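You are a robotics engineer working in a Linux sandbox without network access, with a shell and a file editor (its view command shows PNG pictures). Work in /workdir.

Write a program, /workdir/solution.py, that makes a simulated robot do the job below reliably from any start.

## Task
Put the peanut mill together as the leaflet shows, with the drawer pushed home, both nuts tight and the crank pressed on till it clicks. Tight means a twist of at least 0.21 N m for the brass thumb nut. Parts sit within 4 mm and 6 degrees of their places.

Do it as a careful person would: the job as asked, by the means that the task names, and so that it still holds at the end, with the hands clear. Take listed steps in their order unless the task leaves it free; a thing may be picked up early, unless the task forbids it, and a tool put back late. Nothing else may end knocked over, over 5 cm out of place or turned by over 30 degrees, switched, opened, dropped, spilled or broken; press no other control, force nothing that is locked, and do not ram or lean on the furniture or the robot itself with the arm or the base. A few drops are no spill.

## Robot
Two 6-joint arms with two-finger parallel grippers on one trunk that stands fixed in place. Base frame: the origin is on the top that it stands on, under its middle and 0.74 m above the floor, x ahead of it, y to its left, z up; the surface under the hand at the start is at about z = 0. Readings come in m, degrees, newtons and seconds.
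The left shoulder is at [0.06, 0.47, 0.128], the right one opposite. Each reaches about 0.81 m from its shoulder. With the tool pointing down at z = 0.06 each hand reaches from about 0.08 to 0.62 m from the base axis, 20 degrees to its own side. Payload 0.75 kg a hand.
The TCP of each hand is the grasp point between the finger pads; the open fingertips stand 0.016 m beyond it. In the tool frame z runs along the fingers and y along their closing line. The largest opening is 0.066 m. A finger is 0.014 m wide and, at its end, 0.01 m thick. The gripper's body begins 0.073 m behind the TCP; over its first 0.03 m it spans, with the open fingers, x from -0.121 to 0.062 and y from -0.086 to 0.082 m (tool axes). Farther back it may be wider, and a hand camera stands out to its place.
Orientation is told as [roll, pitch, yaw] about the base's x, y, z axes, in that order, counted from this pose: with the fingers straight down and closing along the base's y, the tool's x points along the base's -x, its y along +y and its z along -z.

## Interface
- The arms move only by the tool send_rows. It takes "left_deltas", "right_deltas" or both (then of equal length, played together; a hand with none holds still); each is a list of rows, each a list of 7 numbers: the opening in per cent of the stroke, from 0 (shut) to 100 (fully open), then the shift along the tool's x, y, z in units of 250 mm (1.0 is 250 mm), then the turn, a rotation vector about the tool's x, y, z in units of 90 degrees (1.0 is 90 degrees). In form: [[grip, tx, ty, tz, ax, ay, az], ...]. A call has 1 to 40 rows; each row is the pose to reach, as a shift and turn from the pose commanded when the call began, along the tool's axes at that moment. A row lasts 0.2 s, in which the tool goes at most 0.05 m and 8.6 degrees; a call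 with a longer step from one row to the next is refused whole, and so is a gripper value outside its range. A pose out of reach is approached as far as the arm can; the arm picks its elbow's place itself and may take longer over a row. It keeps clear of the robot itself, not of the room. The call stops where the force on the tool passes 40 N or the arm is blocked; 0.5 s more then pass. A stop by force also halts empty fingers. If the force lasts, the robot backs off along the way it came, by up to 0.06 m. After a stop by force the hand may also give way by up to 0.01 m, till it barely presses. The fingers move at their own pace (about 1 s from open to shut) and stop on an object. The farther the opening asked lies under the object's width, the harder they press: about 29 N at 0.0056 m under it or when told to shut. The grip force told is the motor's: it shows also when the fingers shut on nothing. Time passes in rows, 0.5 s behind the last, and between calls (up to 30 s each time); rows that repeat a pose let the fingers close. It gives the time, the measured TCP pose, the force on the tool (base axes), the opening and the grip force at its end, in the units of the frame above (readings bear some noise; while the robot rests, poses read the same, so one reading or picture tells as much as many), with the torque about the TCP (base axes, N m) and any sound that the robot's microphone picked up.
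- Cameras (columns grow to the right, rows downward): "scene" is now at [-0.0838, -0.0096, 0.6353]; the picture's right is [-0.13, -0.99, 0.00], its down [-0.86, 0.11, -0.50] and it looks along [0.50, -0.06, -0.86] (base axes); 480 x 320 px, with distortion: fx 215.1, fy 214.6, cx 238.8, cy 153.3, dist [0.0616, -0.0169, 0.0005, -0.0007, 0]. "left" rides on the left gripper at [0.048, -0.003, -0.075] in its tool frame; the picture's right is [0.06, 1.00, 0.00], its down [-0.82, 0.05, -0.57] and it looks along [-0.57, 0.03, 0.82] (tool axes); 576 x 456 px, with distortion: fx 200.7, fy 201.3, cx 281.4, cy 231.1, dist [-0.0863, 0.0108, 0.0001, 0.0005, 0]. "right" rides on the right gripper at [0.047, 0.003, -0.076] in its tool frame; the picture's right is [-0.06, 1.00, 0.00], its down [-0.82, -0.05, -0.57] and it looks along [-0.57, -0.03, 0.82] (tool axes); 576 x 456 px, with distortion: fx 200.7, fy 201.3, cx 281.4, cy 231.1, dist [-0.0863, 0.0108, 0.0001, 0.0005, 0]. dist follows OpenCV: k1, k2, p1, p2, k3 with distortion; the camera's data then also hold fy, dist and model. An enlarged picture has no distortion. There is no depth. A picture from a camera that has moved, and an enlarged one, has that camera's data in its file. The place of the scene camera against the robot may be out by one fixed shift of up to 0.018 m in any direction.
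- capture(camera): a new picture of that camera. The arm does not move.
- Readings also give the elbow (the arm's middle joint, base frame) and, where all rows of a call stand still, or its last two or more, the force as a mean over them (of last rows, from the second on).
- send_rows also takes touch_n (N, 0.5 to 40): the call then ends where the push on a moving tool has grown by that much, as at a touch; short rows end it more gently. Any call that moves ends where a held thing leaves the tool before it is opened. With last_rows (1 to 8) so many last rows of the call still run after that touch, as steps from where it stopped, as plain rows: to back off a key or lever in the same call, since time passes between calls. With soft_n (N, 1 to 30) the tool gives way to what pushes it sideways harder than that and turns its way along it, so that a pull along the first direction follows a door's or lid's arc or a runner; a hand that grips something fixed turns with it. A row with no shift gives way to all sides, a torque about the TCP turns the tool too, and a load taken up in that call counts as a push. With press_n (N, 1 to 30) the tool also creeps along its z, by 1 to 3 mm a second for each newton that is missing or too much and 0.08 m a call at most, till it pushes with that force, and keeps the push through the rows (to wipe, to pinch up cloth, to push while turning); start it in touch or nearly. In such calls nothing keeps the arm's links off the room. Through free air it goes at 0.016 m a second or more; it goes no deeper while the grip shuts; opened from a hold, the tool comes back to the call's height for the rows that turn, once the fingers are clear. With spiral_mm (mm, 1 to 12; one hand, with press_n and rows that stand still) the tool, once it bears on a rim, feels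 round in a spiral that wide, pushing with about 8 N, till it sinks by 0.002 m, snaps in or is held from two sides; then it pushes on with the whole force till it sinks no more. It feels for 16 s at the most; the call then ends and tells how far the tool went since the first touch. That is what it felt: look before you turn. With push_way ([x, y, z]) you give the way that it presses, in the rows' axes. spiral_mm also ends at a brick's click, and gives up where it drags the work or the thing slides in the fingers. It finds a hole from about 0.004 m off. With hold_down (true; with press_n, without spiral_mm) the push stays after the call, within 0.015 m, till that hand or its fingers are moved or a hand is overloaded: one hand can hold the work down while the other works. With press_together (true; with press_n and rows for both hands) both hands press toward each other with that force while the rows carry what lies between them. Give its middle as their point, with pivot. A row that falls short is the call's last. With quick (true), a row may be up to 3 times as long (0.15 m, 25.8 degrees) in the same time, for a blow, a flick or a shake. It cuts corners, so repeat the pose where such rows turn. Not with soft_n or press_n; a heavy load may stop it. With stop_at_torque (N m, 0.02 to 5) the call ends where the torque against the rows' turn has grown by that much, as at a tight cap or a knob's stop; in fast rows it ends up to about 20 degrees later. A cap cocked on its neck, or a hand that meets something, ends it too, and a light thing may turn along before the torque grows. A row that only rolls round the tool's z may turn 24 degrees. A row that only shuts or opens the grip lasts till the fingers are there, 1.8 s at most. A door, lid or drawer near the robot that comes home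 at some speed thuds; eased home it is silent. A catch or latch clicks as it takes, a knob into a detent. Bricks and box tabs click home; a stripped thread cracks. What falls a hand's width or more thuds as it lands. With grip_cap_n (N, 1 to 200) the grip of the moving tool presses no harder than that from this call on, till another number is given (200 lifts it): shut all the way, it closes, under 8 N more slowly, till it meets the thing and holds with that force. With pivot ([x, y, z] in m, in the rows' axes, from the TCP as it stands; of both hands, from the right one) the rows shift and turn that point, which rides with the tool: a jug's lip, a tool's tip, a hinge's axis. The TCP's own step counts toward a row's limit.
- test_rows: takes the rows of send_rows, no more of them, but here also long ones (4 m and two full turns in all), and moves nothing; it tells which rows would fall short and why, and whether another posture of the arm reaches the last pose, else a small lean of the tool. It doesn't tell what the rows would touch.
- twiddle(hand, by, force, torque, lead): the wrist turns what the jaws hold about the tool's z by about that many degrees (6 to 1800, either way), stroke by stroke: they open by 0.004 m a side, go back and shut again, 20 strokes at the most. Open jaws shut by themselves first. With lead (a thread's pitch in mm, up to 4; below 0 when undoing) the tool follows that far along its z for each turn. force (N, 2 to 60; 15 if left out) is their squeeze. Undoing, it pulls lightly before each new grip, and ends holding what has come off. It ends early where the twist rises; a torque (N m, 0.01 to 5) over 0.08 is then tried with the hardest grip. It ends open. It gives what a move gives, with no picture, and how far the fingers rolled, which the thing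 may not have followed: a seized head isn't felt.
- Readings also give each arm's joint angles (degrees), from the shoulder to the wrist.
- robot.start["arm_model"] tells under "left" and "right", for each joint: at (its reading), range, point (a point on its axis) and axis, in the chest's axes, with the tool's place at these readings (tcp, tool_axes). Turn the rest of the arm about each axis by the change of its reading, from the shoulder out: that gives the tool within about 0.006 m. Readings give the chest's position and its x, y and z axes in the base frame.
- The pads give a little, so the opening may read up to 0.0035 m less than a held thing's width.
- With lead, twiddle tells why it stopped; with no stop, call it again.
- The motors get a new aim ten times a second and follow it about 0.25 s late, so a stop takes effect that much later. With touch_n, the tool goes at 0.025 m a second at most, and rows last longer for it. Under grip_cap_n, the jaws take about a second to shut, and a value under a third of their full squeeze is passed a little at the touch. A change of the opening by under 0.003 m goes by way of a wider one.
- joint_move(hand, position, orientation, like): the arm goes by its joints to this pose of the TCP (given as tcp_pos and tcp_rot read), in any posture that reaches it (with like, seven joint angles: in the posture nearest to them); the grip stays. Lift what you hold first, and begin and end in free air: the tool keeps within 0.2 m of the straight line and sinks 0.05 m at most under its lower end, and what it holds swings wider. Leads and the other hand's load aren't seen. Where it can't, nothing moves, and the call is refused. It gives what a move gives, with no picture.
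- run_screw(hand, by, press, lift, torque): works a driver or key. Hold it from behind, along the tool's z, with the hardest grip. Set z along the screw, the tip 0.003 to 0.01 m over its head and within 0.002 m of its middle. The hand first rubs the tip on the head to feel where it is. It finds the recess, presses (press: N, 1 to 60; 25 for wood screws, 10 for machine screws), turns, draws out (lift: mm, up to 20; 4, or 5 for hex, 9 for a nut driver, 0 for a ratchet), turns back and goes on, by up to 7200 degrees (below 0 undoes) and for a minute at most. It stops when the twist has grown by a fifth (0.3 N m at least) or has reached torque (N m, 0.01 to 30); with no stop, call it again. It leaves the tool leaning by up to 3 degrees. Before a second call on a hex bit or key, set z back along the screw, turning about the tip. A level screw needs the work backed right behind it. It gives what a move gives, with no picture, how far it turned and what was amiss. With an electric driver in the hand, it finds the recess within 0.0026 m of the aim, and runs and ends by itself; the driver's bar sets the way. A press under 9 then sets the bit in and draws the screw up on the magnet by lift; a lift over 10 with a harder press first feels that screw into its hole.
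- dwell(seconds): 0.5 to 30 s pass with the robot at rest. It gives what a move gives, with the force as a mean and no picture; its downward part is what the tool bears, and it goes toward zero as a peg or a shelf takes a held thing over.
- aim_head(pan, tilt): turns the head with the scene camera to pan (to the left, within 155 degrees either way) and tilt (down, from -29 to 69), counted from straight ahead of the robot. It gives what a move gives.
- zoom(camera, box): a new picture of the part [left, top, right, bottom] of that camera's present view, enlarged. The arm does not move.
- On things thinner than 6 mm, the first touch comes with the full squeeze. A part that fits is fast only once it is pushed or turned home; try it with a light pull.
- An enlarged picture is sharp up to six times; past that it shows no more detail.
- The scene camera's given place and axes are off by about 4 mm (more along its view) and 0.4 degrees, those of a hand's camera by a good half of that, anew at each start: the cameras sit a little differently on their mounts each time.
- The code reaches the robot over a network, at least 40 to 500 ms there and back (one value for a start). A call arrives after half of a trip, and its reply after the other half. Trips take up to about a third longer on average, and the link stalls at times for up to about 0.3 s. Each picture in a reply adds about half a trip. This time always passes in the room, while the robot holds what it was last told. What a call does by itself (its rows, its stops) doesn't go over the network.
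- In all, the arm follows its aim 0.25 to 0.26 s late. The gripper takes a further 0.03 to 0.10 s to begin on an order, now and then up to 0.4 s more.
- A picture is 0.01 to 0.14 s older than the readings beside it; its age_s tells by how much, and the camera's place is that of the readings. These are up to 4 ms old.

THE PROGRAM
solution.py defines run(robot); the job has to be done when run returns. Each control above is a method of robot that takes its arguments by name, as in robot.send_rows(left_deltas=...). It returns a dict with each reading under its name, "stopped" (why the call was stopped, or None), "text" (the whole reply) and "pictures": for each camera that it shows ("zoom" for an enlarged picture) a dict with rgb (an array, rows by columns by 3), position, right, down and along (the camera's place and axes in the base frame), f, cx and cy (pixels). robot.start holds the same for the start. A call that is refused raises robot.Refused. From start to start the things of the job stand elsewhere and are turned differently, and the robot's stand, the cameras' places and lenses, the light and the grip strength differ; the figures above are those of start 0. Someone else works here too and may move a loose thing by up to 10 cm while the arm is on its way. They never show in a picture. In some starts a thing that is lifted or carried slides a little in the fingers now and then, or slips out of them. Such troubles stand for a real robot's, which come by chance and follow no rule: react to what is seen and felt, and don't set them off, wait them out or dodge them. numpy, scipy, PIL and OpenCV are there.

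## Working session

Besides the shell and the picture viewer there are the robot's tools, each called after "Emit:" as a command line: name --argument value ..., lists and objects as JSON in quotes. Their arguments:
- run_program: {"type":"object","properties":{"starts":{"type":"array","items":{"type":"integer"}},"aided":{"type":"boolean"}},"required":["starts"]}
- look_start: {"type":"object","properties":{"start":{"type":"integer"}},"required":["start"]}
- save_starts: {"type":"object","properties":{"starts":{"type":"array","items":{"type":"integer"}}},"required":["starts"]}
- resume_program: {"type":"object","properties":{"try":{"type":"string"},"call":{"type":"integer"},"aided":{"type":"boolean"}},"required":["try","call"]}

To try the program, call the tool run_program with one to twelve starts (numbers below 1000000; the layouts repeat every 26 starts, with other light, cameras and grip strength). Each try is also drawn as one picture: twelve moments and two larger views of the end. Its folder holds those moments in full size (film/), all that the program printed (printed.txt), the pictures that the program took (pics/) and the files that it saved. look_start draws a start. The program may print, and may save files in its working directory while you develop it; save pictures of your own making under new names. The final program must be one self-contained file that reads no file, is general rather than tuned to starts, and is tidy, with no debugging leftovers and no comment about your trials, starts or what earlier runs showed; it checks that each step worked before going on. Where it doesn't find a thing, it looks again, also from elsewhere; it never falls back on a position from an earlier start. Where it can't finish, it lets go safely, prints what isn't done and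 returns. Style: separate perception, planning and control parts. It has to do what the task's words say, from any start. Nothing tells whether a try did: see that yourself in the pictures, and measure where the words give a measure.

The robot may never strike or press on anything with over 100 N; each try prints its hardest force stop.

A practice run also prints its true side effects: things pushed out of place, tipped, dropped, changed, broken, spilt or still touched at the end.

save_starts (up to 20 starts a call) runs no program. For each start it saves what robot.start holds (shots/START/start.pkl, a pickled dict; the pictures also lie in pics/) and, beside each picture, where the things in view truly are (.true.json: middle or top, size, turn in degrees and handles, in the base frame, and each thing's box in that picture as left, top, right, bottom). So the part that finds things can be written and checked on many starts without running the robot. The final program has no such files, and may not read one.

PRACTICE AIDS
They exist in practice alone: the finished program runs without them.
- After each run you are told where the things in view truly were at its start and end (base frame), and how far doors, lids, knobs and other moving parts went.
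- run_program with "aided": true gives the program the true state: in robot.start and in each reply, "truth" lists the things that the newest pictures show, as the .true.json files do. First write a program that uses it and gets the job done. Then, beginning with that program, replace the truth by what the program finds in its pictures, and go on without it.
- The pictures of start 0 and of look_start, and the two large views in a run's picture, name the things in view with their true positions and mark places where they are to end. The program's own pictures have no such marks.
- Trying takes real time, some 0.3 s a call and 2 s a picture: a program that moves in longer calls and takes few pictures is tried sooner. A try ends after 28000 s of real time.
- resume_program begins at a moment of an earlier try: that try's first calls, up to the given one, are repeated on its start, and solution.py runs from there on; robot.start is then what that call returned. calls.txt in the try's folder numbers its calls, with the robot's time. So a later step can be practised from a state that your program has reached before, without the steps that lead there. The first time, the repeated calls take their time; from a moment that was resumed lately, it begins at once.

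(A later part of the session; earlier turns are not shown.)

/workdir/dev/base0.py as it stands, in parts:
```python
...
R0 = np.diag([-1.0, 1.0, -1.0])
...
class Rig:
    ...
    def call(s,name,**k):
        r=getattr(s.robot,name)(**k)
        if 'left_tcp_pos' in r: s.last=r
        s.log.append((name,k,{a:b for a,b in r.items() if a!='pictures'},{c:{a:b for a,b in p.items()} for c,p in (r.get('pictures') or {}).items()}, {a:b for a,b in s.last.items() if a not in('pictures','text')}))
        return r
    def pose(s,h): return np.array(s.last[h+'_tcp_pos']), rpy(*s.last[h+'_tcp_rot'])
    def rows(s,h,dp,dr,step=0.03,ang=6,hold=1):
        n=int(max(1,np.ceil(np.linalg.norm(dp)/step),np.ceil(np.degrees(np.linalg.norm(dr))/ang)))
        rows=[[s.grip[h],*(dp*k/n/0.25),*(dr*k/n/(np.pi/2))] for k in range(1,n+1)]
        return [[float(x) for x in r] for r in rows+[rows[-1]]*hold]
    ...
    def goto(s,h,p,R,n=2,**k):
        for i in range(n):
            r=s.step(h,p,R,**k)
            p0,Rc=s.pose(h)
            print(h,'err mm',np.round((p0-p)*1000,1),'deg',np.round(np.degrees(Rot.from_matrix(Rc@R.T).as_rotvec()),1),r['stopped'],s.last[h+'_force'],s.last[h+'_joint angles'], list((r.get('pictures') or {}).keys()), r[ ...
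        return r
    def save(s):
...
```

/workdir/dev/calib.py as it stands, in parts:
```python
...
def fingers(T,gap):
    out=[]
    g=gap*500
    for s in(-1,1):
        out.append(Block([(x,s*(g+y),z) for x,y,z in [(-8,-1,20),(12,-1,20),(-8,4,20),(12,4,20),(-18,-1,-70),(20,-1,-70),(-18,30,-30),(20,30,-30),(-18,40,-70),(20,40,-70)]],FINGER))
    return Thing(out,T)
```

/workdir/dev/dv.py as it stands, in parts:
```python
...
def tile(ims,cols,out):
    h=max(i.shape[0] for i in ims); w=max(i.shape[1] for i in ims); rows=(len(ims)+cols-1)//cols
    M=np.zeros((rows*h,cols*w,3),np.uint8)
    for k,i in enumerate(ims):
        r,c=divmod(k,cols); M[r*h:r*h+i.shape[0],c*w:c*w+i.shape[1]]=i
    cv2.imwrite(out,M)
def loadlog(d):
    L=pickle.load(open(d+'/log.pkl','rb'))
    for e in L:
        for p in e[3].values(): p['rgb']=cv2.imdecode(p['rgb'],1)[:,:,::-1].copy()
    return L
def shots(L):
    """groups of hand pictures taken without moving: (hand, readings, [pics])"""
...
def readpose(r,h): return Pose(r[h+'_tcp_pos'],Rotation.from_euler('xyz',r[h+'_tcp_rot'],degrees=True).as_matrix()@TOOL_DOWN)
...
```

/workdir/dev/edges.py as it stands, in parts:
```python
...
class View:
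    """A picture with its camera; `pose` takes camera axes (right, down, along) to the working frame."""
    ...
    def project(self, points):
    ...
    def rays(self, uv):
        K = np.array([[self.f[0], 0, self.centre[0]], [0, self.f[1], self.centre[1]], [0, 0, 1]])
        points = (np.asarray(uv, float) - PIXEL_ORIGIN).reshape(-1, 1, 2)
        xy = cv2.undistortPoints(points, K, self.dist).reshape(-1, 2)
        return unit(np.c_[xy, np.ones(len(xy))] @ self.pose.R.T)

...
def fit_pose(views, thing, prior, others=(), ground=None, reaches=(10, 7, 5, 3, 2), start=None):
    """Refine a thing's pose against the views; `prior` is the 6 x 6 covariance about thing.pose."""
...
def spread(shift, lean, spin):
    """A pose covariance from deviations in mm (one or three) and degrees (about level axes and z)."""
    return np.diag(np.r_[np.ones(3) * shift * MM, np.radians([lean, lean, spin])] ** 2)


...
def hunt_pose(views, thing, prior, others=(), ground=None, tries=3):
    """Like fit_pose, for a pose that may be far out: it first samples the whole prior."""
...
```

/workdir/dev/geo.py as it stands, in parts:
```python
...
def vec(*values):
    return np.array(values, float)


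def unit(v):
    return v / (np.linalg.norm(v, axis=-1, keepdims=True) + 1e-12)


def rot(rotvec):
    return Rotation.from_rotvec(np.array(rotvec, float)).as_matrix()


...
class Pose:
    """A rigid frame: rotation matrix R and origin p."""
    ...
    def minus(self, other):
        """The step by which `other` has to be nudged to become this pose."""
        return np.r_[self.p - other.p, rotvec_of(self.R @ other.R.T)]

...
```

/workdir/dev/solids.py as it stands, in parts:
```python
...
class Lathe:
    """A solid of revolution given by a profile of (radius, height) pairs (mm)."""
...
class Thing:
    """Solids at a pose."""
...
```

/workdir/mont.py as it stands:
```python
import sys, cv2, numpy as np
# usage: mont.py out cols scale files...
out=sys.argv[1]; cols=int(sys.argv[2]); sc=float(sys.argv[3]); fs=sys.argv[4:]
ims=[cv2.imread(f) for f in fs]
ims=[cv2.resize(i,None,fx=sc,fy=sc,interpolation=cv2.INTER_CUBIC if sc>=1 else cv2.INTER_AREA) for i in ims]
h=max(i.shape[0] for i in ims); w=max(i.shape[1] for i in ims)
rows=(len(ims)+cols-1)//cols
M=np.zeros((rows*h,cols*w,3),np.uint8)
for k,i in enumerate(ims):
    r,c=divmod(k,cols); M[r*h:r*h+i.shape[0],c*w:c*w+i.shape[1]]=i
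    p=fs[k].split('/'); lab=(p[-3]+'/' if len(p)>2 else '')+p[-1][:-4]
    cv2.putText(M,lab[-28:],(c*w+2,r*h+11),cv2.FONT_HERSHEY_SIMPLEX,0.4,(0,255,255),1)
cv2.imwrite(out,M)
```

View /tmp/a.png

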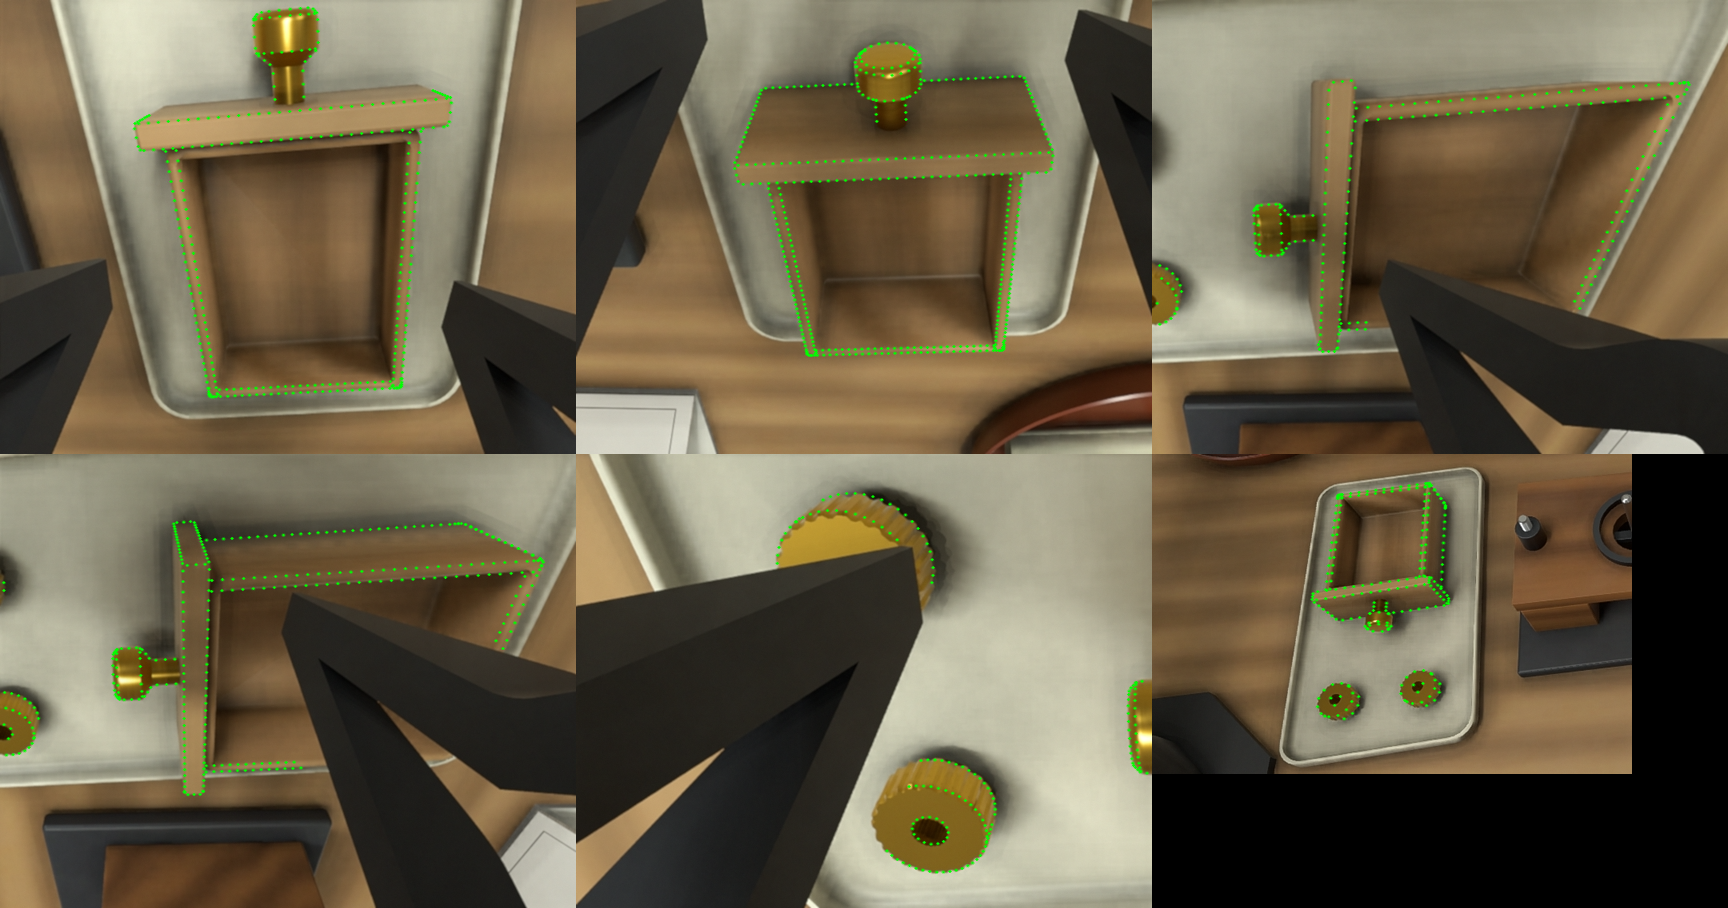

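```bash
cd /workdir; cat > dev/kin.py <<'EOF'
# ----------------------------------------------------------------------------
# Planning: arm kinematics
# ----------------------------------------------------------------------------
class Chain:
    """Forward and inverse kinematics of one arm, in the base frame, with six joint angles in radians."""

    MOVING = [0, 1, 3, 4, 5, 6]

    def __init__(self, start, hand):
        model = start["arm_model"][hand]
        chest = Pose(start["chest position"], Rotation.from_matrix(np.array(start["chest axes"]).T).as_matrix())
        self.rest = np.radians(model["at"])[self.MOVING]
        self.limits = np.radians(model["range"])[self.MOVING]
        self.points = chest(np.array(model["point"])[self.MOVING])
        self.axes = unit(np.array(model["axis"])[self.MOVING] @ chest.R.T)
        self.tool = chest * Pose(model["tcp"], Rotation.from_matrix(np.array(model["tool_axes"]).T).as_matrix())
        self.shoulder = self.points[1]

    def links(self, q):
        """The tool's pose and each joint's point and axis."""
        turns = Rotation.from_rotvec(self.axes * (q - self.rest)[:, None]).as_matrix()
        R, p = np.eye(3), np.zeros(3)
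        points, axes = np.zeros((6, 3)), np.zeros((6, 3))
        for j, turn in enumerate(turns):
            points[j], axes[j] = R @ self.points[j] + p, R @ self.axes[j]
            R = R @ turn
            p = points[j] - R @ self.points[j]
        return Pose(p, R) * self.tool, points, axes

    def forward(self, q):
        return self.links(q)[0]

    def jacobian(self, q):
        tool, points, axes = self.links(q)
        return np.c_[np.cross(axes, tool.p - points), axes].T

    def inverse(self, pose, q):
        """The joint angles nearest to q that give the pose, or None."""
        scale = vec(1, 1, 1, 0.2, 0.2, 0.2)
        for _ in range(40):
            error = pose.minus(self.forward(q)) * scale
            if np.linalg.norm(error) < 1e-6:
                inside = np.all(q > self.limits[:, 0] + 0.02) and np.all(q < self.limits[:, 1] - 0.02)
                return q if inside else None
            J = self.jacobian(q) * scale[:, None]
            step = np.linalg.solve(J.T @ J + 1e-6 * np.eye(6), J.T @ error)
            q = q + step * min(1.0, 0.4 / np.abs(step).max())
        return None
EOF
cat >> dev/dv.py <<'EOF'
exec(open('/workdir/dev/kin.py').read())
def qread(r,h): return np.radians(r[h+'_joint angles'])[Chain.MOVING]
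EOF
cat > /tmp/t.py <<'EOF'
exec(open('/workdir/dev/dv.py').read())
st=pickle.load(open('shots/0/start.pkl','rb'))
L=loadlog('runs/004_start0')
for h in('left','right'):
    C=Chain(st,h)
    for _,r,pics in [s for s in shots(L) if s[0]==h]:
        q=qread(r,h); T=readpose(r,h); print(h,T.minus(C.forward(q))*[1000,1000,1000,57.3,57.3,57.3], np.degrees(C.inverse(T,q)-q))
# joint play in small steps
h='left';C=Chain(st,h); cmd=None
for name,k,r,pics,last in L:
    if name=='send_rows' and 'left_deltas' in k:
        row=np.array(k['left_deltas'][-1])
        if cmd is None: cmd=readpose(st,h)
        cmd=cmd*Pose(row[1:4]*.25,rot(row[4:]*np.pi/2))
        q=C.inverse(readpose(r,h),qread(r,h)); qc=C.inverse(cmd,q)
        tau=C.jacobian(q).T@np.r_[r[h+'_force'],r[h+'_wrist_torque']]
        print(np.degrees(q),np.degrees(qc-q),tau)
EOF
python3 /tmp/t.py | awk 'NR<=40 || (NR>=68 && NR<=95)'
```

```text
left [ 0.04 -0.01  0.2   0.04  0.01  0.04] [ 0.01  0.03 -0.06 -0.02  0.07  0.05]
left [-0.12 -0.09  0.06  0.    0.04 -0.  ] [ 0.01  0.01 -0.02  0.03  0.04  0.01]
left [ 0.11 -0.19 -0.1  -0.01  0.02  0.07] [-0.02  0.04 -0.03  0.02 -0.01  0.06]
left [-0.06 -0.27 -0.1  -0.05 -0.07 -0.04] [ 0.04 -0.01  0.03 -0.04 -0.1   0.  ]
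left [ 0.43  0.34 -0.31  0.02 -0.05  0.08] [-0.04 -0.01  0.08 -0.07 -0.06  0.06]
left [ 0.04  0.12 -0.51  0.07  0.04  0.07] [-0.03  0.05  0.04  0.03 -0.01  0.04]
left [0.01 0.18 0.14 0.06 0.03 0.06] [-0.01 -0.01 -0.03  0.04  0.11  0.  ]
left [-0.11  0.19 -0.39  0.07  0.05  0.02] [-0.    0.04  0.04 -0.01 -0.    0.02]
left [ 0.54 -0.14 -0.13  0.01 -0.08 -0.01] [-0.04  0.07 -0.03 -0.08 -0.07 -0.02]
left [ 0.16  0.37 -0.11  0.    0.03  0.02] [-0.11 -0.02  0.04  0.02 -0.   -0.1 ]
left [ 0.05 -0.49  0.07 -0.02  0.01  0.02] [ 0.07  0.07 -0.06  0.03 -0.01  0.08]
right [-0.11  0.33  0.04  0.1  -0.04  0.07] [ 0.05 -0.02  0.01 -0.01 -0.1  -0.02]
right [ 0.02 -0.    0.09  0.06  0.04  0.01] [-0.05 -0.04  0.01  0.05 -0.03 -0.07]
right [-0.19  0.23  0.05 -0.02  0.01  0.  ] [ 0.05  0.06 -0.05  0.01  0.01  0.04]
right [ 0.23  0.23  0.29  0.01 -0.04 -0.01] [ 0.01  0.02 -0.08 -0.02  0.03  0.03]
right [-0.32  0.32  0.07  0.02 -0.01  0.04] [ 0.08  0.01 -0.02  0.   -0.    0.04]
right [ 0.16 -0.03 -0.35 -0.05  0.03 -0.05] [-0.03  0.07 -0.01  0.    0.    0.03]
[ 50.61 -14.07 110.24  -0.72  83.87  -8.75] [ 0.1   0.27  0.05  0.71 -0.31 -0.58] [-0.15 -0.32 -0.44 -0.02  0.02  0.08]
[ 50.61 -25.09 138.58  12.23  50.14 -36.49] [-0.39 -0.33  0.09  1.64  0.03 -1.16] [ 0.11 -0.07 -1.39  0.25 -0.75  0.05]
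[66.78  9.64 83.27 -0.08 87.39 66.56] [ 0.02  0.14 -1.25  1.13  0.12  0.12] [ 0.33  0.53  2.3   0.06  1.38 -0.09]
[ 65.34  12.19  79.33   0.16  88.6  -24.7 ] [-0.67 -0.04 -0.8   0.98 -0.2  -0.55] [0.5  0.06 1.36 0.2  1.05 0.06]
[67.56  0.79 97.48 -8.37 63.54 25.06] [ 0.04 -0.86 -0.37  0.88  0.06  0.06] [-0.31 -0.02 -1.74 -0.23 -1.09 -0.04]
[ 78.77   0.75 101.44  -0.47  77.09  39.04] [ 0.1  -0.61 -0.04  1.16  0.08 -0.21] [ 0.06 -0.43 -1.32 -0.01 -0.71 -0.08]
[ 85.79  -2.91 125.17 -13.66  48.71  53.9 ] [ 0.74 -1.   -0.3   0.62 -0.03  0.43] [ 0.06 -0.07 -1.39 -0.09 -0.76 -0.01]
[ 86.69 -11.39 110.2  -11.76  71.67  49.8 ] [-0.14 -0.81 -1.42  1.01  0.25 -0.79] [-0.04  1.05  1.18  0.14  0.07  0.07]
[66.17 15.56 73.58  0.28 90.49 20.94] [-0.45  0.04 -1.39  1.18  0.38 -0.66] [ 0.04  1.04  2.45 -0.05  1.34  0.04]
[65.9  15.97 73.46  0.34 90.06 20.67] [-0.53 -0.01 -0.69  0.86  0.28 -0.55] [ 0.23 -0.5   0.41  0.13  0.66  0.07]
[65.79 16.08 73.44  0.28 90.1  20.55] [-0.53 -0.02 -0.8   0.92  0.27 -0.55] [ 0.06 -0.12  1.01  0.02  0.88  0.08]
[65.72 16.25 73.47  0.26 90.12 20.48] [-0.58 -0.11 -0.96  0.94  0.3  -0.6 ] [0.26 0.51 1.9  0.14 1.19 0.08]
[65.61 16.27 73.43  0.26 90.15 20.37] [-0.58 -0.03 -1.05  0.95  0.31 -0.61] [0.18 0.3  1.46 0.09 1.02 0.03]
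[65.53 16.31 73.33  0.3  90.3  20.29] [-0.62  0.01 -1.07  0.91  0.2  -0.64] [-0.12  0.62  2.19 -0.05  1.4   0.09]
[65.43 16.57 72.92  0.3  90.44 20.2 ] [-0.64 -0.16 -0.8   0.91  0.1  -0.66] [0.11 0.72 2.17 0.04 1.32 0.06]
[65.41 16.61 72.85  0.3  90.48 20.18] [-0.74 -0.1  -0.86  0.92  0.11 -0.76] [0.21 0.91 2.15 0.1  1.21 0.03]
[65.4  16.64 72.79  0.3  90.51 20.17] [-0.62 -0.22 -0.67  0.91  0.04 -0.64] [-0.04  0.03  1.54 -0.03  1.17  0.04]
[65.4  16.64 72.77  0.3  90.53 20.17] [-0.5  -0.31 -0.52  0.91 -0.03 -0.52] [-0.09  0.34  1.06 -0.07  0.62  0.03]
[65.39 16.65 72.74  0.3  90.56 20.16] [-0.37 -0.41 -0.35  0.91 -0.1  -0.39] [0.29 0.23 0.41 0.11 0.17 0.03]
[65.36 16.69 72.71  0.36 90.41 20.13] [-0.22 -0.55 -0.19  0.85  0.01 -0.25] [-0.01 -0.35 -0.75 -0.07 -0.36 -0.04]
[65.36 16.69 72.72  0.36 90.39 20.13] [-0.1  -0.64 -0.08  0.85 -0.02 -0.13] [-0.53 -0.45 -0.81 -0.26 -0.36 -0.02]
[65.39 16.66 72.79  0.32 90.26 20.16] [-0.01 -0.7  -0.02  0.88  0.07 -0.04] [-0.01 -0.64 -1.42 -0.07 -0.77 -0.1 ]
[65.44 16.66 72.89  0.36 90.26 20.31] [ 0.06 -0.78  0.01  0.84  0.03 -0.07] [-0.33 -0.36 -1.34 -0.15 -0.84 -0.02]
[65.69 16.66 72.8   0.3  90.48 20.46] [-0.32 -0.69 -0.23  0.9   0.05 -0.34] [-0.22  0.   -0.26 -0.09 -0.26  0.02]
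[65.7  16.64 72.81  0.27 90.72 20.47] [-0.33 -0.67 -0.43  0.93  0.01 -0.35] [-0.08  0.68  0.62 -0.01  0.08  0.03]
[65.67 16.68 72.76  0.34 90.9  20.44] [-0.3  -0.71 -0.58  0.86  0.01 -0.32] [0.15 0.75 1.39 0.09 0.65 0.04]
[65.7  16.68 72.72  0.28 91.07 20.47] [-0.33 -0.71 -0.73  0.92  0.04 -0.34] [-0.16  0.99  1.56 -0.03  0.67  0.01]
[65.68 16.69 72.67  0.28 91.11 20.46] [-0.32 -0.71 -0.88  0.92  0.19 -0.33] [0.03 0.84 0.84 0.02 0.18 0.03]
[65.69 16.67 72.4   0.28 91.41 20.46] [-0.33 -0.69 -0.8   0.92  0.08 -0.34] [-0.27  0.67  1.44 -0.11  0.74 -0.01]
[65.68 16.7  72.32  0.28 91.46 20.46] [-0.32 -0.72 -0.53  0.92 -0.16 -0.33] [0.08 0.86 0.97 0.05 0.35 0.01]
[65.7  16.7  72.3   0.25 91.38 20.48] [-0.34 -0.72 -0.31  0.95 -0.28 -0.35] [-0.01  0.42  0.56  0.02  0.26 -0.05]
[65.72 16.68 72.31  0.27 91.17 20.49] [-0.35 -0.7  -0.13  0.93 -0.26 -0.37] [-0.18  0.43 -0.05 -0.05 -0.21 -0.01]
[65.7  16.65 72.45  0.26 90.75 20.47] [-0.33 -0.68 -0.07  0.94 -0.02 -0.35] [ 0.37 -0.9  -1.85  0.17 -0.97  0.01]
[65.7  16.65 72.49  0.26 90.71 20.47] [-0.32 -0.68  0.08  0.94 -0.18 -0.35] [-0.39 -0.71 -1.48 -0.11 -0.75  0.05]
[65.7  16.65 72.64  0.23 90.46 20.47] [-0.33 -0.68  0.13  0.97 -0.13 -0.36] [ 0.14 -0.64 -1.5   0.09 -0.8   0.02]
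[65.69 16.69 73.    0.26 90.16 20.46] [-0.32 -0.72 -0.04  0.94 -0.01 -0.35] [-0.13 -0.97 -1.83 -0.05 -0.91  0.02]
[65.68 16.74 72.98  0.26 90.12 20.45] [-0.3  -0.78  0.18  0.94 -0.17 -0.34] [ 0.1  -0.38 -1.35  0.02 -0.81 -0.02]
[65.7  16.61 73.3   0.26 89.93 20.47] [-0.32 -0.65  0.04  0.94 -0.16 -0.36] [ 0.18 -0.39 -1.25  0.08 -0.71 -0.04]
[65.67 16.62 73.67  0.3  89.65 20.44] [-0.29 -0.66 -0.14  0.9  -0.07 -0.33] [ 0.06 -0.82 -1.6   0.03 -0.79 -0.02]
[65.68 16.6  73.79  0.3  89.56 20.44] [-0.3  -0.63 -0.44  0.9   0.21 -0.33] [ 0.17 -0.34 -1.15  0.09 -0.75 -0.02]
[65.72 16.61 73.79  0.24 89.67 20.49] [-0.34 -0.64 -0.64  0.96  0.28 -0.37] [-0.03  0.42  0.28  0.01 -0.02  0.03]
[65.68 16.56 73.81  0.31 89.88 20.45] [-0.31 -0.6  -0.85  0.89  0.27 -0.33] [0.02 0.61 1.08 0.   0.47 0.01]
[65.69 16.61 73.72  0.28 90.14 20.46] [-0.32 -0.65 -0.95  0.92  0.2  -0.34] [ 0.    0.84  1.23 -0.03  0.48  0.03]
[ 44.5  -16.86 124.24   0.79  72.1   43.72] [ 0.01 -0.54  0.38  0.68 -0.28  0.27] [ 0.17  0.01 -1.28  0.09 -0.73 -0.01]
[ 60.86 -23.93 138.97  -0.38  64.43  61.48] [ 0.47 -0.11 -0.13  0.97  0.19  0.02] [-0.18  0.02 -0.98 -0.16 -0.63 -0.02]
[ 52.69 -19.52 135.94   0.12  64.1  -37.4 ] [-0.14  0.36 -0.94  0.83  0.19 -0.54] [0.34 0.42 1.52 0.27 0.66 0.03]
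[ 43.47 -24.63 141.24   0.13  63.29 -46.72] [-0.55 -0.72  0.35  0.73  0.25 -0.81] [ 0.17 -0.29 -1.56  0.15 -0.73  0.03]
[ 12.73 -11.92  99.48   0.39  92.81  12.32] [-0.14  0.26 -0.71  0.25  0.34  0.34] [-0.09  0.12  1.7  -0.08  0.96 -0.04]
```

```bash
cd /workdir; cat > dev/shapes.py <<'EOF'
# ----------------------------------------------------------------------------
# Perception: the shapes of the mill's parts (mm)
# ----------------------------------------------------------------------------
# The mill's frame lies on the table under the centre pin; the drawer goes in along +x.
STUD_Y = 83.6
BODY = [box((-90.4, 69.6), (-110.3, 110.3), (0, 12), IRON),
        box((-56.1, 57.6), (-99.6, 99.6), (59.1, 73.1), WALNUT),
        Lathe([(34.6, 73.1), (34.6, 80.2), (29.35, 80.2), (29.35, 73.1)], IRON),
        Lathe([(4, 73.1), (4, 123), (2, 125), (0, 125)], CHROME, rims=(1,), sides=(0,))]
for side in (-1, 1):
    BODY += [box((-56.1, 56), (side * 43.3, side * 96.5), (12, 59.1), WALNUT),
             Lathe([(10, 73.1), (10, 95.5), (0, 95.5)], IRON, (0, side * STUD_Y, 0)),
             Lathe([(4, 95.5), (4, 108), (2.5, 109.5), (0, 109.5)], CHROME, (0, side * STUD_Y, 0),
                   rims=(1,), sides=(0,))]

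# A part's frame lies in the middle of its underside; the drawer's lies at the back of its front board.
ALONG_MINUS_X = np.array([[0, 0, -1], [0, 1, 0], [1, 0, 0]])
DRAWER = [box((-7.6, 0), (-47, 47), (0, 45), BEECH),
          box((0, 97), (36.6, 40), (0, 39.7), BEECH), box((0, 97), (-40, -36.6), (0, 39.7), BEECH),
          box((93.6, 97), (-40, 40), (0, 39.7), BEECH), box((0, 97), (-39, 39), (0, 3), BEECH, tracked=False),
          box((0, 3.4), (-39, 39), (0, 39.7), BEECH, tracked=False),
          Lathe([(4.7, 0), (4.7, 10.7), (9.6, 14.5), (9.6, 23), (8.1, 24.5), (0, 24.5)], BRASS, (-7.6, 0, 26.2),
                ALONG_MINUS_X, rims=(2, 3))]
RING = [Lathe([(28, 0), (28, 22), (19.4, 22), (19.4, 0), (28, 0)], IRON, rims=(0, 1, 2), sides=(0,))]
SPINDLE = [Lathe([(0, 0), (17.3, 0), (17.3, 4), (9, 26), (9, 102), (6, 102), (6, 116.5), (4.5, 118), (0, 118)],
                 CHROME, rims=(1, 4, 6), sides=(2, 3, 5))]
HOPPER = [box((-28, 28), (-95, 95), (0, 4.5), STEEL),
          Lathe([(24, 4.5), (45, 48), (45, 55), (42, 55), (42, 48), (20.2, 4.7), (0, 4.7)], STEEL,
                rims=(2, 3, 5), sides=(0, 1))]
HOPPER += [Lathe([(5, 4.5), (5, 4.6), (0, 4.6)], UNKNOWN, (0, side * STUD_Y, 0), rims=(1,), sides=())
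           for side in (-1, 1)]
COVER = [Lathe([(10, 0), (41, 0), (41, 6), (47, 6), (47, 10), (15, 10), (15, 26), (10, 26), (10, 0)], RED,
               rims=(3, 4, 5, 6, 7), sides=(3, 5))]
NUT = [Lathe([(4.3, 0), (9, 0), (9, 6.5), (13.8, 6.5), (13.8, 18), (4.3, 18), (4.3, 0)], BRASS,
             rims=(3, 4, 5), sides=(3,))]
CRANK = [Lathe([(0, 0), (12.9, 0), (12.9, 19.3), (11.9, 20.3), (0, 20.3)], IRON, rims=(1, 2), sides=(1,)),
         box((-7.4, 7.4), (-77.5, 0), (13.8, 19.5), IRON),
         Lathe([(5.7, 19.5), (7.3, 28.8), (13, 42), (12.7, 49), (10, 53), (0, 54)], WALNUT, (0, -70.2, 0),
               rims=(2, 3, 4), sides=(0, 1, 2))]
EOF
cat > /tmp/t.py <<'EOF'
exec(open('/workdir/dev/calib.py').read()); exec(open('/workdir/dev/shapes.py').read())
st=pickle.load(open('shots/0/start.pkl','rb'))
L=loadlog('runs/004_start0'); S=shots(L)[:7]
dims,poses=pickle.load(open('/tmp/body.pkl','rb'))
C=Chain(st,'left'); PT=Pose((0.2334,0.069,0))
import time
for (h,r,pics),P in zip(S,poses):
    T=readpose(r,h); t0=time.time()
    f=fit_pose([View(p) for p in pics[:2]],Thing(BODY,P),spread(5,2,2),[fingers(T,.066)],TABLE,reaches=(5,3,2,2))
    Tt=PT*f.pose.inv()*T; q=C.inverse(T,qread(r,h)); qt=C.inverse(Tt,q)
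    print('%.2f'%f.support,np.degrees(q).round(0),'dq',np.degrees(qt-q),'dT',Tt.minus(T)*[1000,1000,1000,57.3,57.3,57.3], np.sqrt(np.diag(f.covariance))*[1000,1000,1000,57.3,57.3,57.3],time.time()-t0)
EOF
python3 /tmp/t.py
```

```text
0.88 [ 51. -14. 110.  -1.  84.  -9.] dq [-0.39 -0.35 -0.58  0.33  0.53 -5.48] dT [ 0.6   0.49  4.77 -0.47  0.01 -5.05] [0.44 0.47 0.48 0.2  0.27 0.17] 0.2528653144836426
0.85 [ 51. -25. 139.  12.  50. -36.] dq [-0.31 -1.19 -0.01  0.11  0.91 -5.25] dT [-1.14  2.44  4.6  -0.04 -1.79 -4.77] [0.18 0.54 0.24 0.15 0.15 0.11] 0.2555277347564697
0.82 [67. 10. 83. -0. 87. 67.] dq [-0.04 -0.3  -0.72 -0.31  0.33 -5.04] dT [ 1.74 -0.53  5.92 -0.5  -0.56 -5.01] [0.16 0.31 0.41 0.25 0.17 0.1 ] 0.2513158321380615
0.77 [ 65.  12.  79.   0.  89. -25.] dq [ 0.11  0.01 -1.19  0.11  0.81 -4.88] dT [-0.51 -1.81  6.11 -0.39 -0.06 -4.99] [0.24 0.36 0.39 0.3  0.21 0.14] 0.24199438095092773
0.78 [68.  1. 97. -8. 64. 25.] dq [ 0.05 -0.28 -0.85 -0.05  0.68 -5.16] dT [ 0.24 -0.79  6.73  0.85 -1.5  -4.81] [0.25 0.37 0.37 0.28 0.21 0.16] 0.2374417781829834
0.85 [ 79.   1. 101.  -0.  77.  39.] dq [-0.08 -0.41 -0.4   0.17  0.04 -5.42] dT [ 0.18 -1.38  4.64 -0.73 -0.08 -5.3 ] [0.35 0.23 0.3  0.17 0.23 0.16] 0.25757670402526855
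0.79 [ 86.  -3. 125. -14.  49.  54.] dq [ 0.18 -0.54 -0.36  0.39  0.44 -5.38] dT [-1.71 -1.27  4.5   0.52 -0.61 -5.1 ] [0.48 0.5  0.26 0.19 0.19 0.22] 0.2655003070831299
```

```bash
cd /workdir; cat dev/base0.py > solution.py; cat >> solution.py <<'EOF'
def tool(az, tilt, roll=0):
    return Rot.from_euler('z',az,degrees=True).as_matrix()@Rot.from_euler('y',-tilt,degrees=True).as_matrix()@R0@Rot.from_euler('z',roll,degrees=True).as_matrix()
def run(robot):
    g=Rig(robot)
    try:
        g.goto('right',[0.22,-0.16,0.2],tool(90,50),1)
        for az in (0,-90,-135):
            g.goto('left',[0.22,0.13,0.17],tool(az,0),1)
            g.call('zoom',camera='right',box=[170,110,400,300])
            g.call('zoom',camera='scene',box=[110,40,260,170])
        g.goto('left',[0.22,0.13,0.17],tool(-90,0),1)
        for gr in (100,50,0):
            g.grip['left']=gr; g.grip['right']=gr
            r=g.call('send_rows',left_deltas=[[gr,0,0,0,0,0,0]],right_deltas=[[gr,0,0,0,0,0,0]]); print(r['left_finger_gap'],r['right_finger_gap'],r['left_grip_force'],r['clock'])
            g.call('capture',camera='left'); g.call('zoom',camera='left',box=[180,130,390,300]);g.call('zoom',camera='right',box=[180,130,390,300])
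        g.grip={'left':100,'right':100}
        g.goto('right',[0.3,-0.25,0.25],tool(45,0),1)
        g.goto('left',[0.08,0.22,0.15],tool(-100,25),1)
        g.call('capture',camera='left')
        g.call('zoom',camera='scene',box=[170,190,300,300])
        for az in (0,-90,-45):
          for p in ([0.09,0.05,0.06],[0.06,0.03,0.06],[0.04,0.02,0.06],[0.04,0.02,0.12]):
            p0,Rc=g.pose('left'); R=tool(az,0)
            dp=Rc.T@(np.array(p)-p0); dr=Rot.from_matrix(Rc.T@R).as_rotvec()
            r=g.call('test_rows',left_deltas=g.rows('left',dp,dr)); print(az,p,r['text'][:300])
    finally:
        g.save()
EOF
```

```text
(no output)
```

Emit:
run_program --starts '[0]' --aided true

```text
start 0: the program ran to its end; ended at 43 s after 39 calls; force stops 0; side effects: none; picture: runs/005_start0/film.png
truly, at the start (base frame, m): peanut mill body middle [0.223, 0.069, 0.063], turned -90.0 degrees; mill drawer middle [0.256, 0.291, 0.027], turned -88.0 degrees; grinding ring middle [0.053, -0.169, 0.015], turned -88.0 degrees; grinding spindle middle [0.157, -0.315, 0.063], turned -88.0 degrees; mill hopper middle [0.253, -0.221, 0.032], turned -88.0 degrees; hopper cover middle [0.152, -0.195, 0.017], turned -88.0 degrees; brass thumb nut middle [0.138, 0.319, 0.013], turned -88.0 degrees; brass thumb nut middle [0.14, 0.255, 0.013], turned -88.0 degrees; mill crank middle [0.065, -0.286, 0.031], turned -88.0 degrees; finished pastry roll middle [0.465, 0.44, 0.014], turned -87.0 degrees; small brown tray middle [0.495, 0.44, 0.011], turned -90.0 degrees; finished pastry roll middle [0.523, 0.44, 0.014], turned -94.0 degrees; peanut mill leaflet middle [0.507, -0.04, 0.133], turned -92.0 degrees; mill parts tray middle [0.153, -0.235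, 0.017], turned -88.0 degrees; drawer tray middle [0.224, 0.289, 0.007], turned -88.0 degrees; large pastry sheet middle [0.444, -0.42, 0.016]
truly, at the end (base frame, m): peanut mill body middle [0.223, 0.069, 0.063], turned -90.0 degrees; mill drawer middle [0.256, 0.291, 0.027], turned -88.0 degrees; grinding ring middle [0.053, -0.169, 0.015], turned -88.0 degrees; grinding spindle middle [0.157, -0.315, 0.063], turned -88.0 degrees; mill hopper middle [0.253, -0.221, 0.032], turned -88.0 degrees; hopper cover middle [0.152, -0.195, 0.017], turned -88.0 degrees; brass thumb nut middle [0.138, 0.319, 0.013], turned -88.0 degrees; brass thumb nut middle [0.14, 0.255, 0.013], turned -88.0 degrees; mill crank middle [0.065, -0.286, 0.031], turned -88.0 degrees; drawer tray middle [0.224, 0.289, 0.007], turned -88.0 degrees; mill parts tray middle [0.153, -0.235, 0.017], turned -88.0 degrees; large pastry sheet middle [0.444, -0.42, 0.016]; peanut mill leaflet middle [0.507, -0.04, 0.133], turned -92.0 degrees; blue pastry board middle [0.48, -0.42, 0.008], turned -90.0 degrees
 0.0, 131.7, 52.2, 43.8, -76.3] [] 4.4
left err mm [ 0.6  4.7 -4.4] deg [ 1.3 -0.  -0.1] None [-1.0, 4.8, -2.0] [64.7, 4.2, 0.0, 96.9, -0.5, 80.1, 64.6] [] 8.3
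left err mm [-0.3  0.1 -3.8] deg [ 0.3 -0.4  0.4] None [-1.5, 1.8, -2.7] [65.1, 4.3, 0.0, 96.7, -0.5, 79.3, -24.4] [] 13.5
left err mm [-0.9 -1.1  0. ] deg [ 0.2 -0.1  0. ] None [-0.8, 2.2, -1.5] [65.1, 4.2, 0.0, 96.0, -0.3, 80.0, -69.9] [] 17.4
left err mm [-0.3 -2.3  1.3] deg [-0.3  0.  -1.2] None [-0.7, -0.4, -0.4] [64.9, 4.2, 0.0, 95.7, 0.2, 79.8, -26.4] [] 21.2
0.0662 0.066 0.1 22.4
0.0329 0.0331 0.1 25.5
0.0001 0.0001 23.0 29.1
right err mm [-3.   1.2 -1.6] deg [-0.   0.6  0.7] None [-2.8, -2.5, -2.4] [42.8, -6.4, 0.0, 93.4, 0.4, 93.4, -2.9] [] 34.3
left err mm [ 3.6 -2.3  1.8] deg [-0.2 -0.6  0.5] None [1.3, -2.6, 1.7] [78.0, -33.9, 0.0, 138.9, 10.8, 51.8, -26.7] [] 36.6
0 [0.09, 0.05, 0.06] every row is in reach
0 [0.06, 0.03, 0.06] every row is in reach
0 [0.04, 0.02, 0.06] left hand would fall short: row 14, 15, 16, 17, 18 (row 14: the arm would meet the robot's body; short by 0.014 m and 6.0 degrees; no clear posture reaches the last pose from here; it does with the tool turned by [-11.0, 11.0, 0.0] degrees about the base axes)
0 [0.04, 0.02, 0.12] every row is in reach
-90 [0.09, 0.05, 0.06] every row is in reach
-90 [0.06, 0.03, 0.06] left hand would fall short: row 8, 9 (row 8: the arm would meet the robot's body; short by 0.017 m and 2.0 degrees; no clear posture reaches the last pose from here)
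-90 [0.04, 0.02, 0.06] left hand would fall short: row 8, 9 (row 8: the arm would meet the robot's body; short by 0.031 m and 4.0 degrees; no clear posture reaches the last pose from here)
-90 [0.04, 0.02, 0.12] left hand would fall short: row 7, 8 (row 7: the arm would meet the robot's body; short by 0.021 m and 3.0 degrees; no clear posture reaches the last pose from here)
-45 [0.09, 0.05, 0.06] every row is in reach
-45 [0.06, 0.03, 0.06] left hand would fall short: row 9, 10, 11 (row 9: the arm would meet the robot's body; short by 0.012 m and 3.0 degrees; no clear posture reaches the last pose from here)
-45 [0.04, 0.02, 0.06] left hand would fall short: row 8, 9, 10, 11 (row 8: the arm would meet the robot's body; short by 0.006 m and 1.0 degrees; no clear posture reaches the last pose from here)
-45 [0.04, 0.02, 0.12] left hand would fall short: row 9, 10, 11 (row 9: the arm would meet the robot's body; short by 0.012 m and 3.0 degrees; no clear posture reaches the last pose from here)
```

```bash
cd /workdir; D=$(ls -d runs/* | tail -1); head -12 $D/printed.txt;  ls $D/pics | grep png | tr '\n' ' '; python3 mont.py /tmp/a.png 4 0.85 $(ls $D/pics/*png | tail -n +4 | sed -n '1p;3p;5p;2p;8p;9p;11p;12p;14p;15p;16p;17p')
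```

```text
right err mm [-0.6  0.2  4.1] deg [ 0.6 -0.7  0.2] None [-0.7, 0.4, 1.8] [44.6, -22.9, 0.0, 131.7, 52.2, 43.8, -76.3] [] 4.4
left err mm [ 0.6  4.7 -4.4] deg [ 1.3 -0.  -0.1] None [-1.0, 4.8, -2.0] [64.7, 4.2, 0.0, 96.9, -0.5, 80.1, 64.6] [] 8.3
left err mm [-0.3  0.1 -3.8] deg [ 0.3 -0.4  0.4] None [-1.5, 1.8, -2.7] [65.1, 4.3, 0.0, 96.7, -0.5, 79.3, -24.4] [] 13.5
left err mm [-0.9 -1.1  0. ] deg [ 0.2 -0.1  0. ] None [-0.8, 2.2, -1.5] [65.1, 4.2, 0.0, 96.0, -0.3, 80.0, -69.9] [] 17.4
left err mm [-0.3 -2.3  1.3] deg [-0.3  0.  -1.2] None [-0.7, -0.4, -0.4] [64.9, 4.2, 0.0, 95.7, 0.2, 79.8, -26.4] [] 21.2
0.0662 0.066 0.1 22.4
0.0329 0.0331 0.1 25.5
0.0001 0.0001 23.0 29.1
right err mm [-3.   1.2 -1.6] deg [-0.   0.6  0.7] None [-2.8, -2.5, -2.4] [42.8, -6.4, 0.0, 93.4, 0.4, 93.4, -2.9] [] 34.3
left err mm [ 3.6 -2.3  1.8] deg [-0.2 -0.6  0.5] None [1.3, -2.6, 1.7] [78.0, -33.9, 0.0, 138.9, 10.8, 51.8, -26.7] [] 36.6
0 [0.09, 0.05, 0.06] every row is in reach
0 [0.06, 0.03, 0.06] every row is in reach
000_left.png 000_right.png 000_scene.png 004_zoom.png 005_zoom.png 008_zoom.png 009_zoom.png 011_zoom.png 012_zoom.png 016_left.png 017_zoom.png 018_zoom.png 020_left.png 021_zoom.png 022_zoom.png 025_left.png 026_zoom.png 027_zoom.png 031_left.png 032_zoom.png 
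```

View /tmp/a.png

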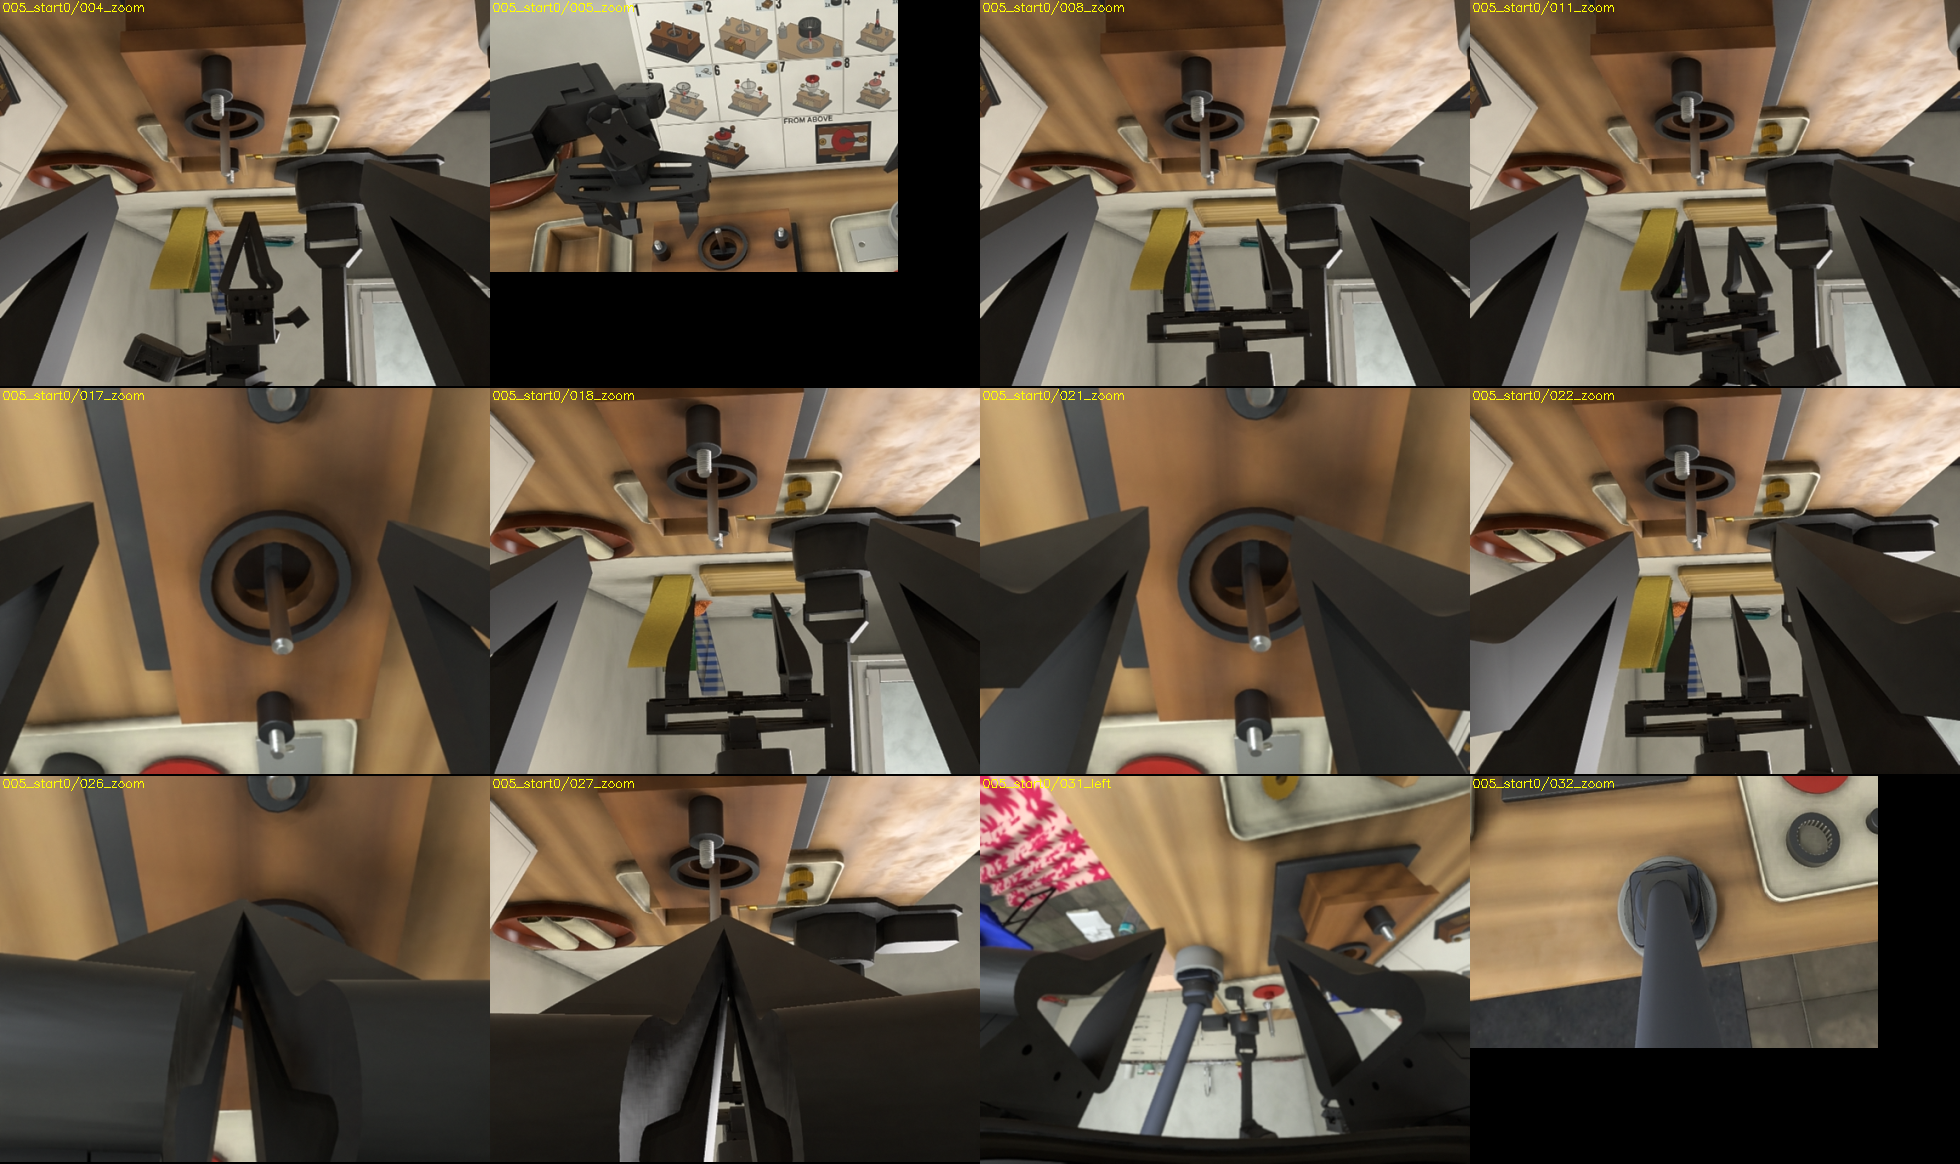

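```bash
cd /workdir; cat > /tmp/t.py <<'EOF'
exec(open('/workdir/dev/calib.py').read()); exec(open('/workdir/dev/shapes.py').read())
st=pickle.load(open('shots/0/start.pkl','rb'))
L=loadlog('runs/005_start0'); S=shots(L)
print([(i,s[0],len(s[2])) for i,s in enumerate(S)])
C=Chain(st,'left'); PT=Pose((0.2334,0.069,0)); dq=np.radians([0,-.4,-.6,.1,.5,-5.2])
ims=[]
for i,plane in((0,'x'),(7,'y')):
    h,r,pics=S[i]; v=View(pics[0]); F=fingers(readpose(r,'right'),.066)
    f=hunt_pose([v],Thing(BODY,PT),spread(6,2,2),[F],TABLE); print(f.support)
    v=View(pics[0],PT*f.pose.inv())
    T=C.forward(C.inverse(readpose(r,'left'),qread(r,'left'))+dq)
    # rectify onto a plane of the tool frame, 4 px per mm
    a,b=np.meshgrid(np.arange(-130,100,.25),np.arange(-140,40,.25))
    if plane=='x':
        P=np.stack([a,0*a-40,b],-1)*MM
    else: P=np.stack([0*a,a+15,b],-1)*MM
    uv=v.project(T(P.reshape(-1,3))).reshape(*a.shape,2).astype(np.float32)
    img=cv2.remap(v.rgb[:,:,::-1].copy(),uv,None,cv2.INTER_CUBIC); img=np.clip((img/255.)**.5*255,0,255).astype(np.uint8)
    for k in range(-120,100,20):
        x=int((k+130-(15 if plane=='y' else 0))*4); cv2.line(img,(x,0),(x,720),(0,255,0) if k else (0,0,255),1); cv2.putText(img,str(k),(x+2,12),0,.4,(0,0,255))
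    for k in range(-140,40,20):
        y=int((k+140)*4); cv2.line(img,(0,y),(920,y),(0,255,0) if k else (0,0,255),1); cv2.putText(img,str(k),(2,y-2),0,.4,(0,0,255))
    ims.append(img)
tile(ims,2,'/tmp/a.png')
# pole
v=View(S[-1][2][0])
for uv in[(232,100),(232,212),(174,156),(290,156)]:
    d=v.rays([uv])[0]; print(uv,(v.pose.p+d*(0.03-v.pose.p[2])/d[2])*1000)
EOF
python3 /tmp/t.py
```

```text
[(0, 'right', 1), (1, 'scene', 1), (2, 'right', 1), (3, 'scene', 1), (4, 'right', 1), (5, 'scene', 1), (6, 'left', 2), (7, 'right', 1), (8, 'left', 2), (9, 'right', 1), (10, 'left', 2), (11, 'right', 1), (12, 'left', 1), (13, 'scene', 1)]
0.8729728711616309
0.8774397765838841
(232, 100) [49.05 -9.4  30.  ]
(232, 212) [-42.29   0.86  30.  ]
(174, 156) [ 7.93 46.45 30.  ]
(290, 156) [ -4.91 -54.57  30.  ]
```

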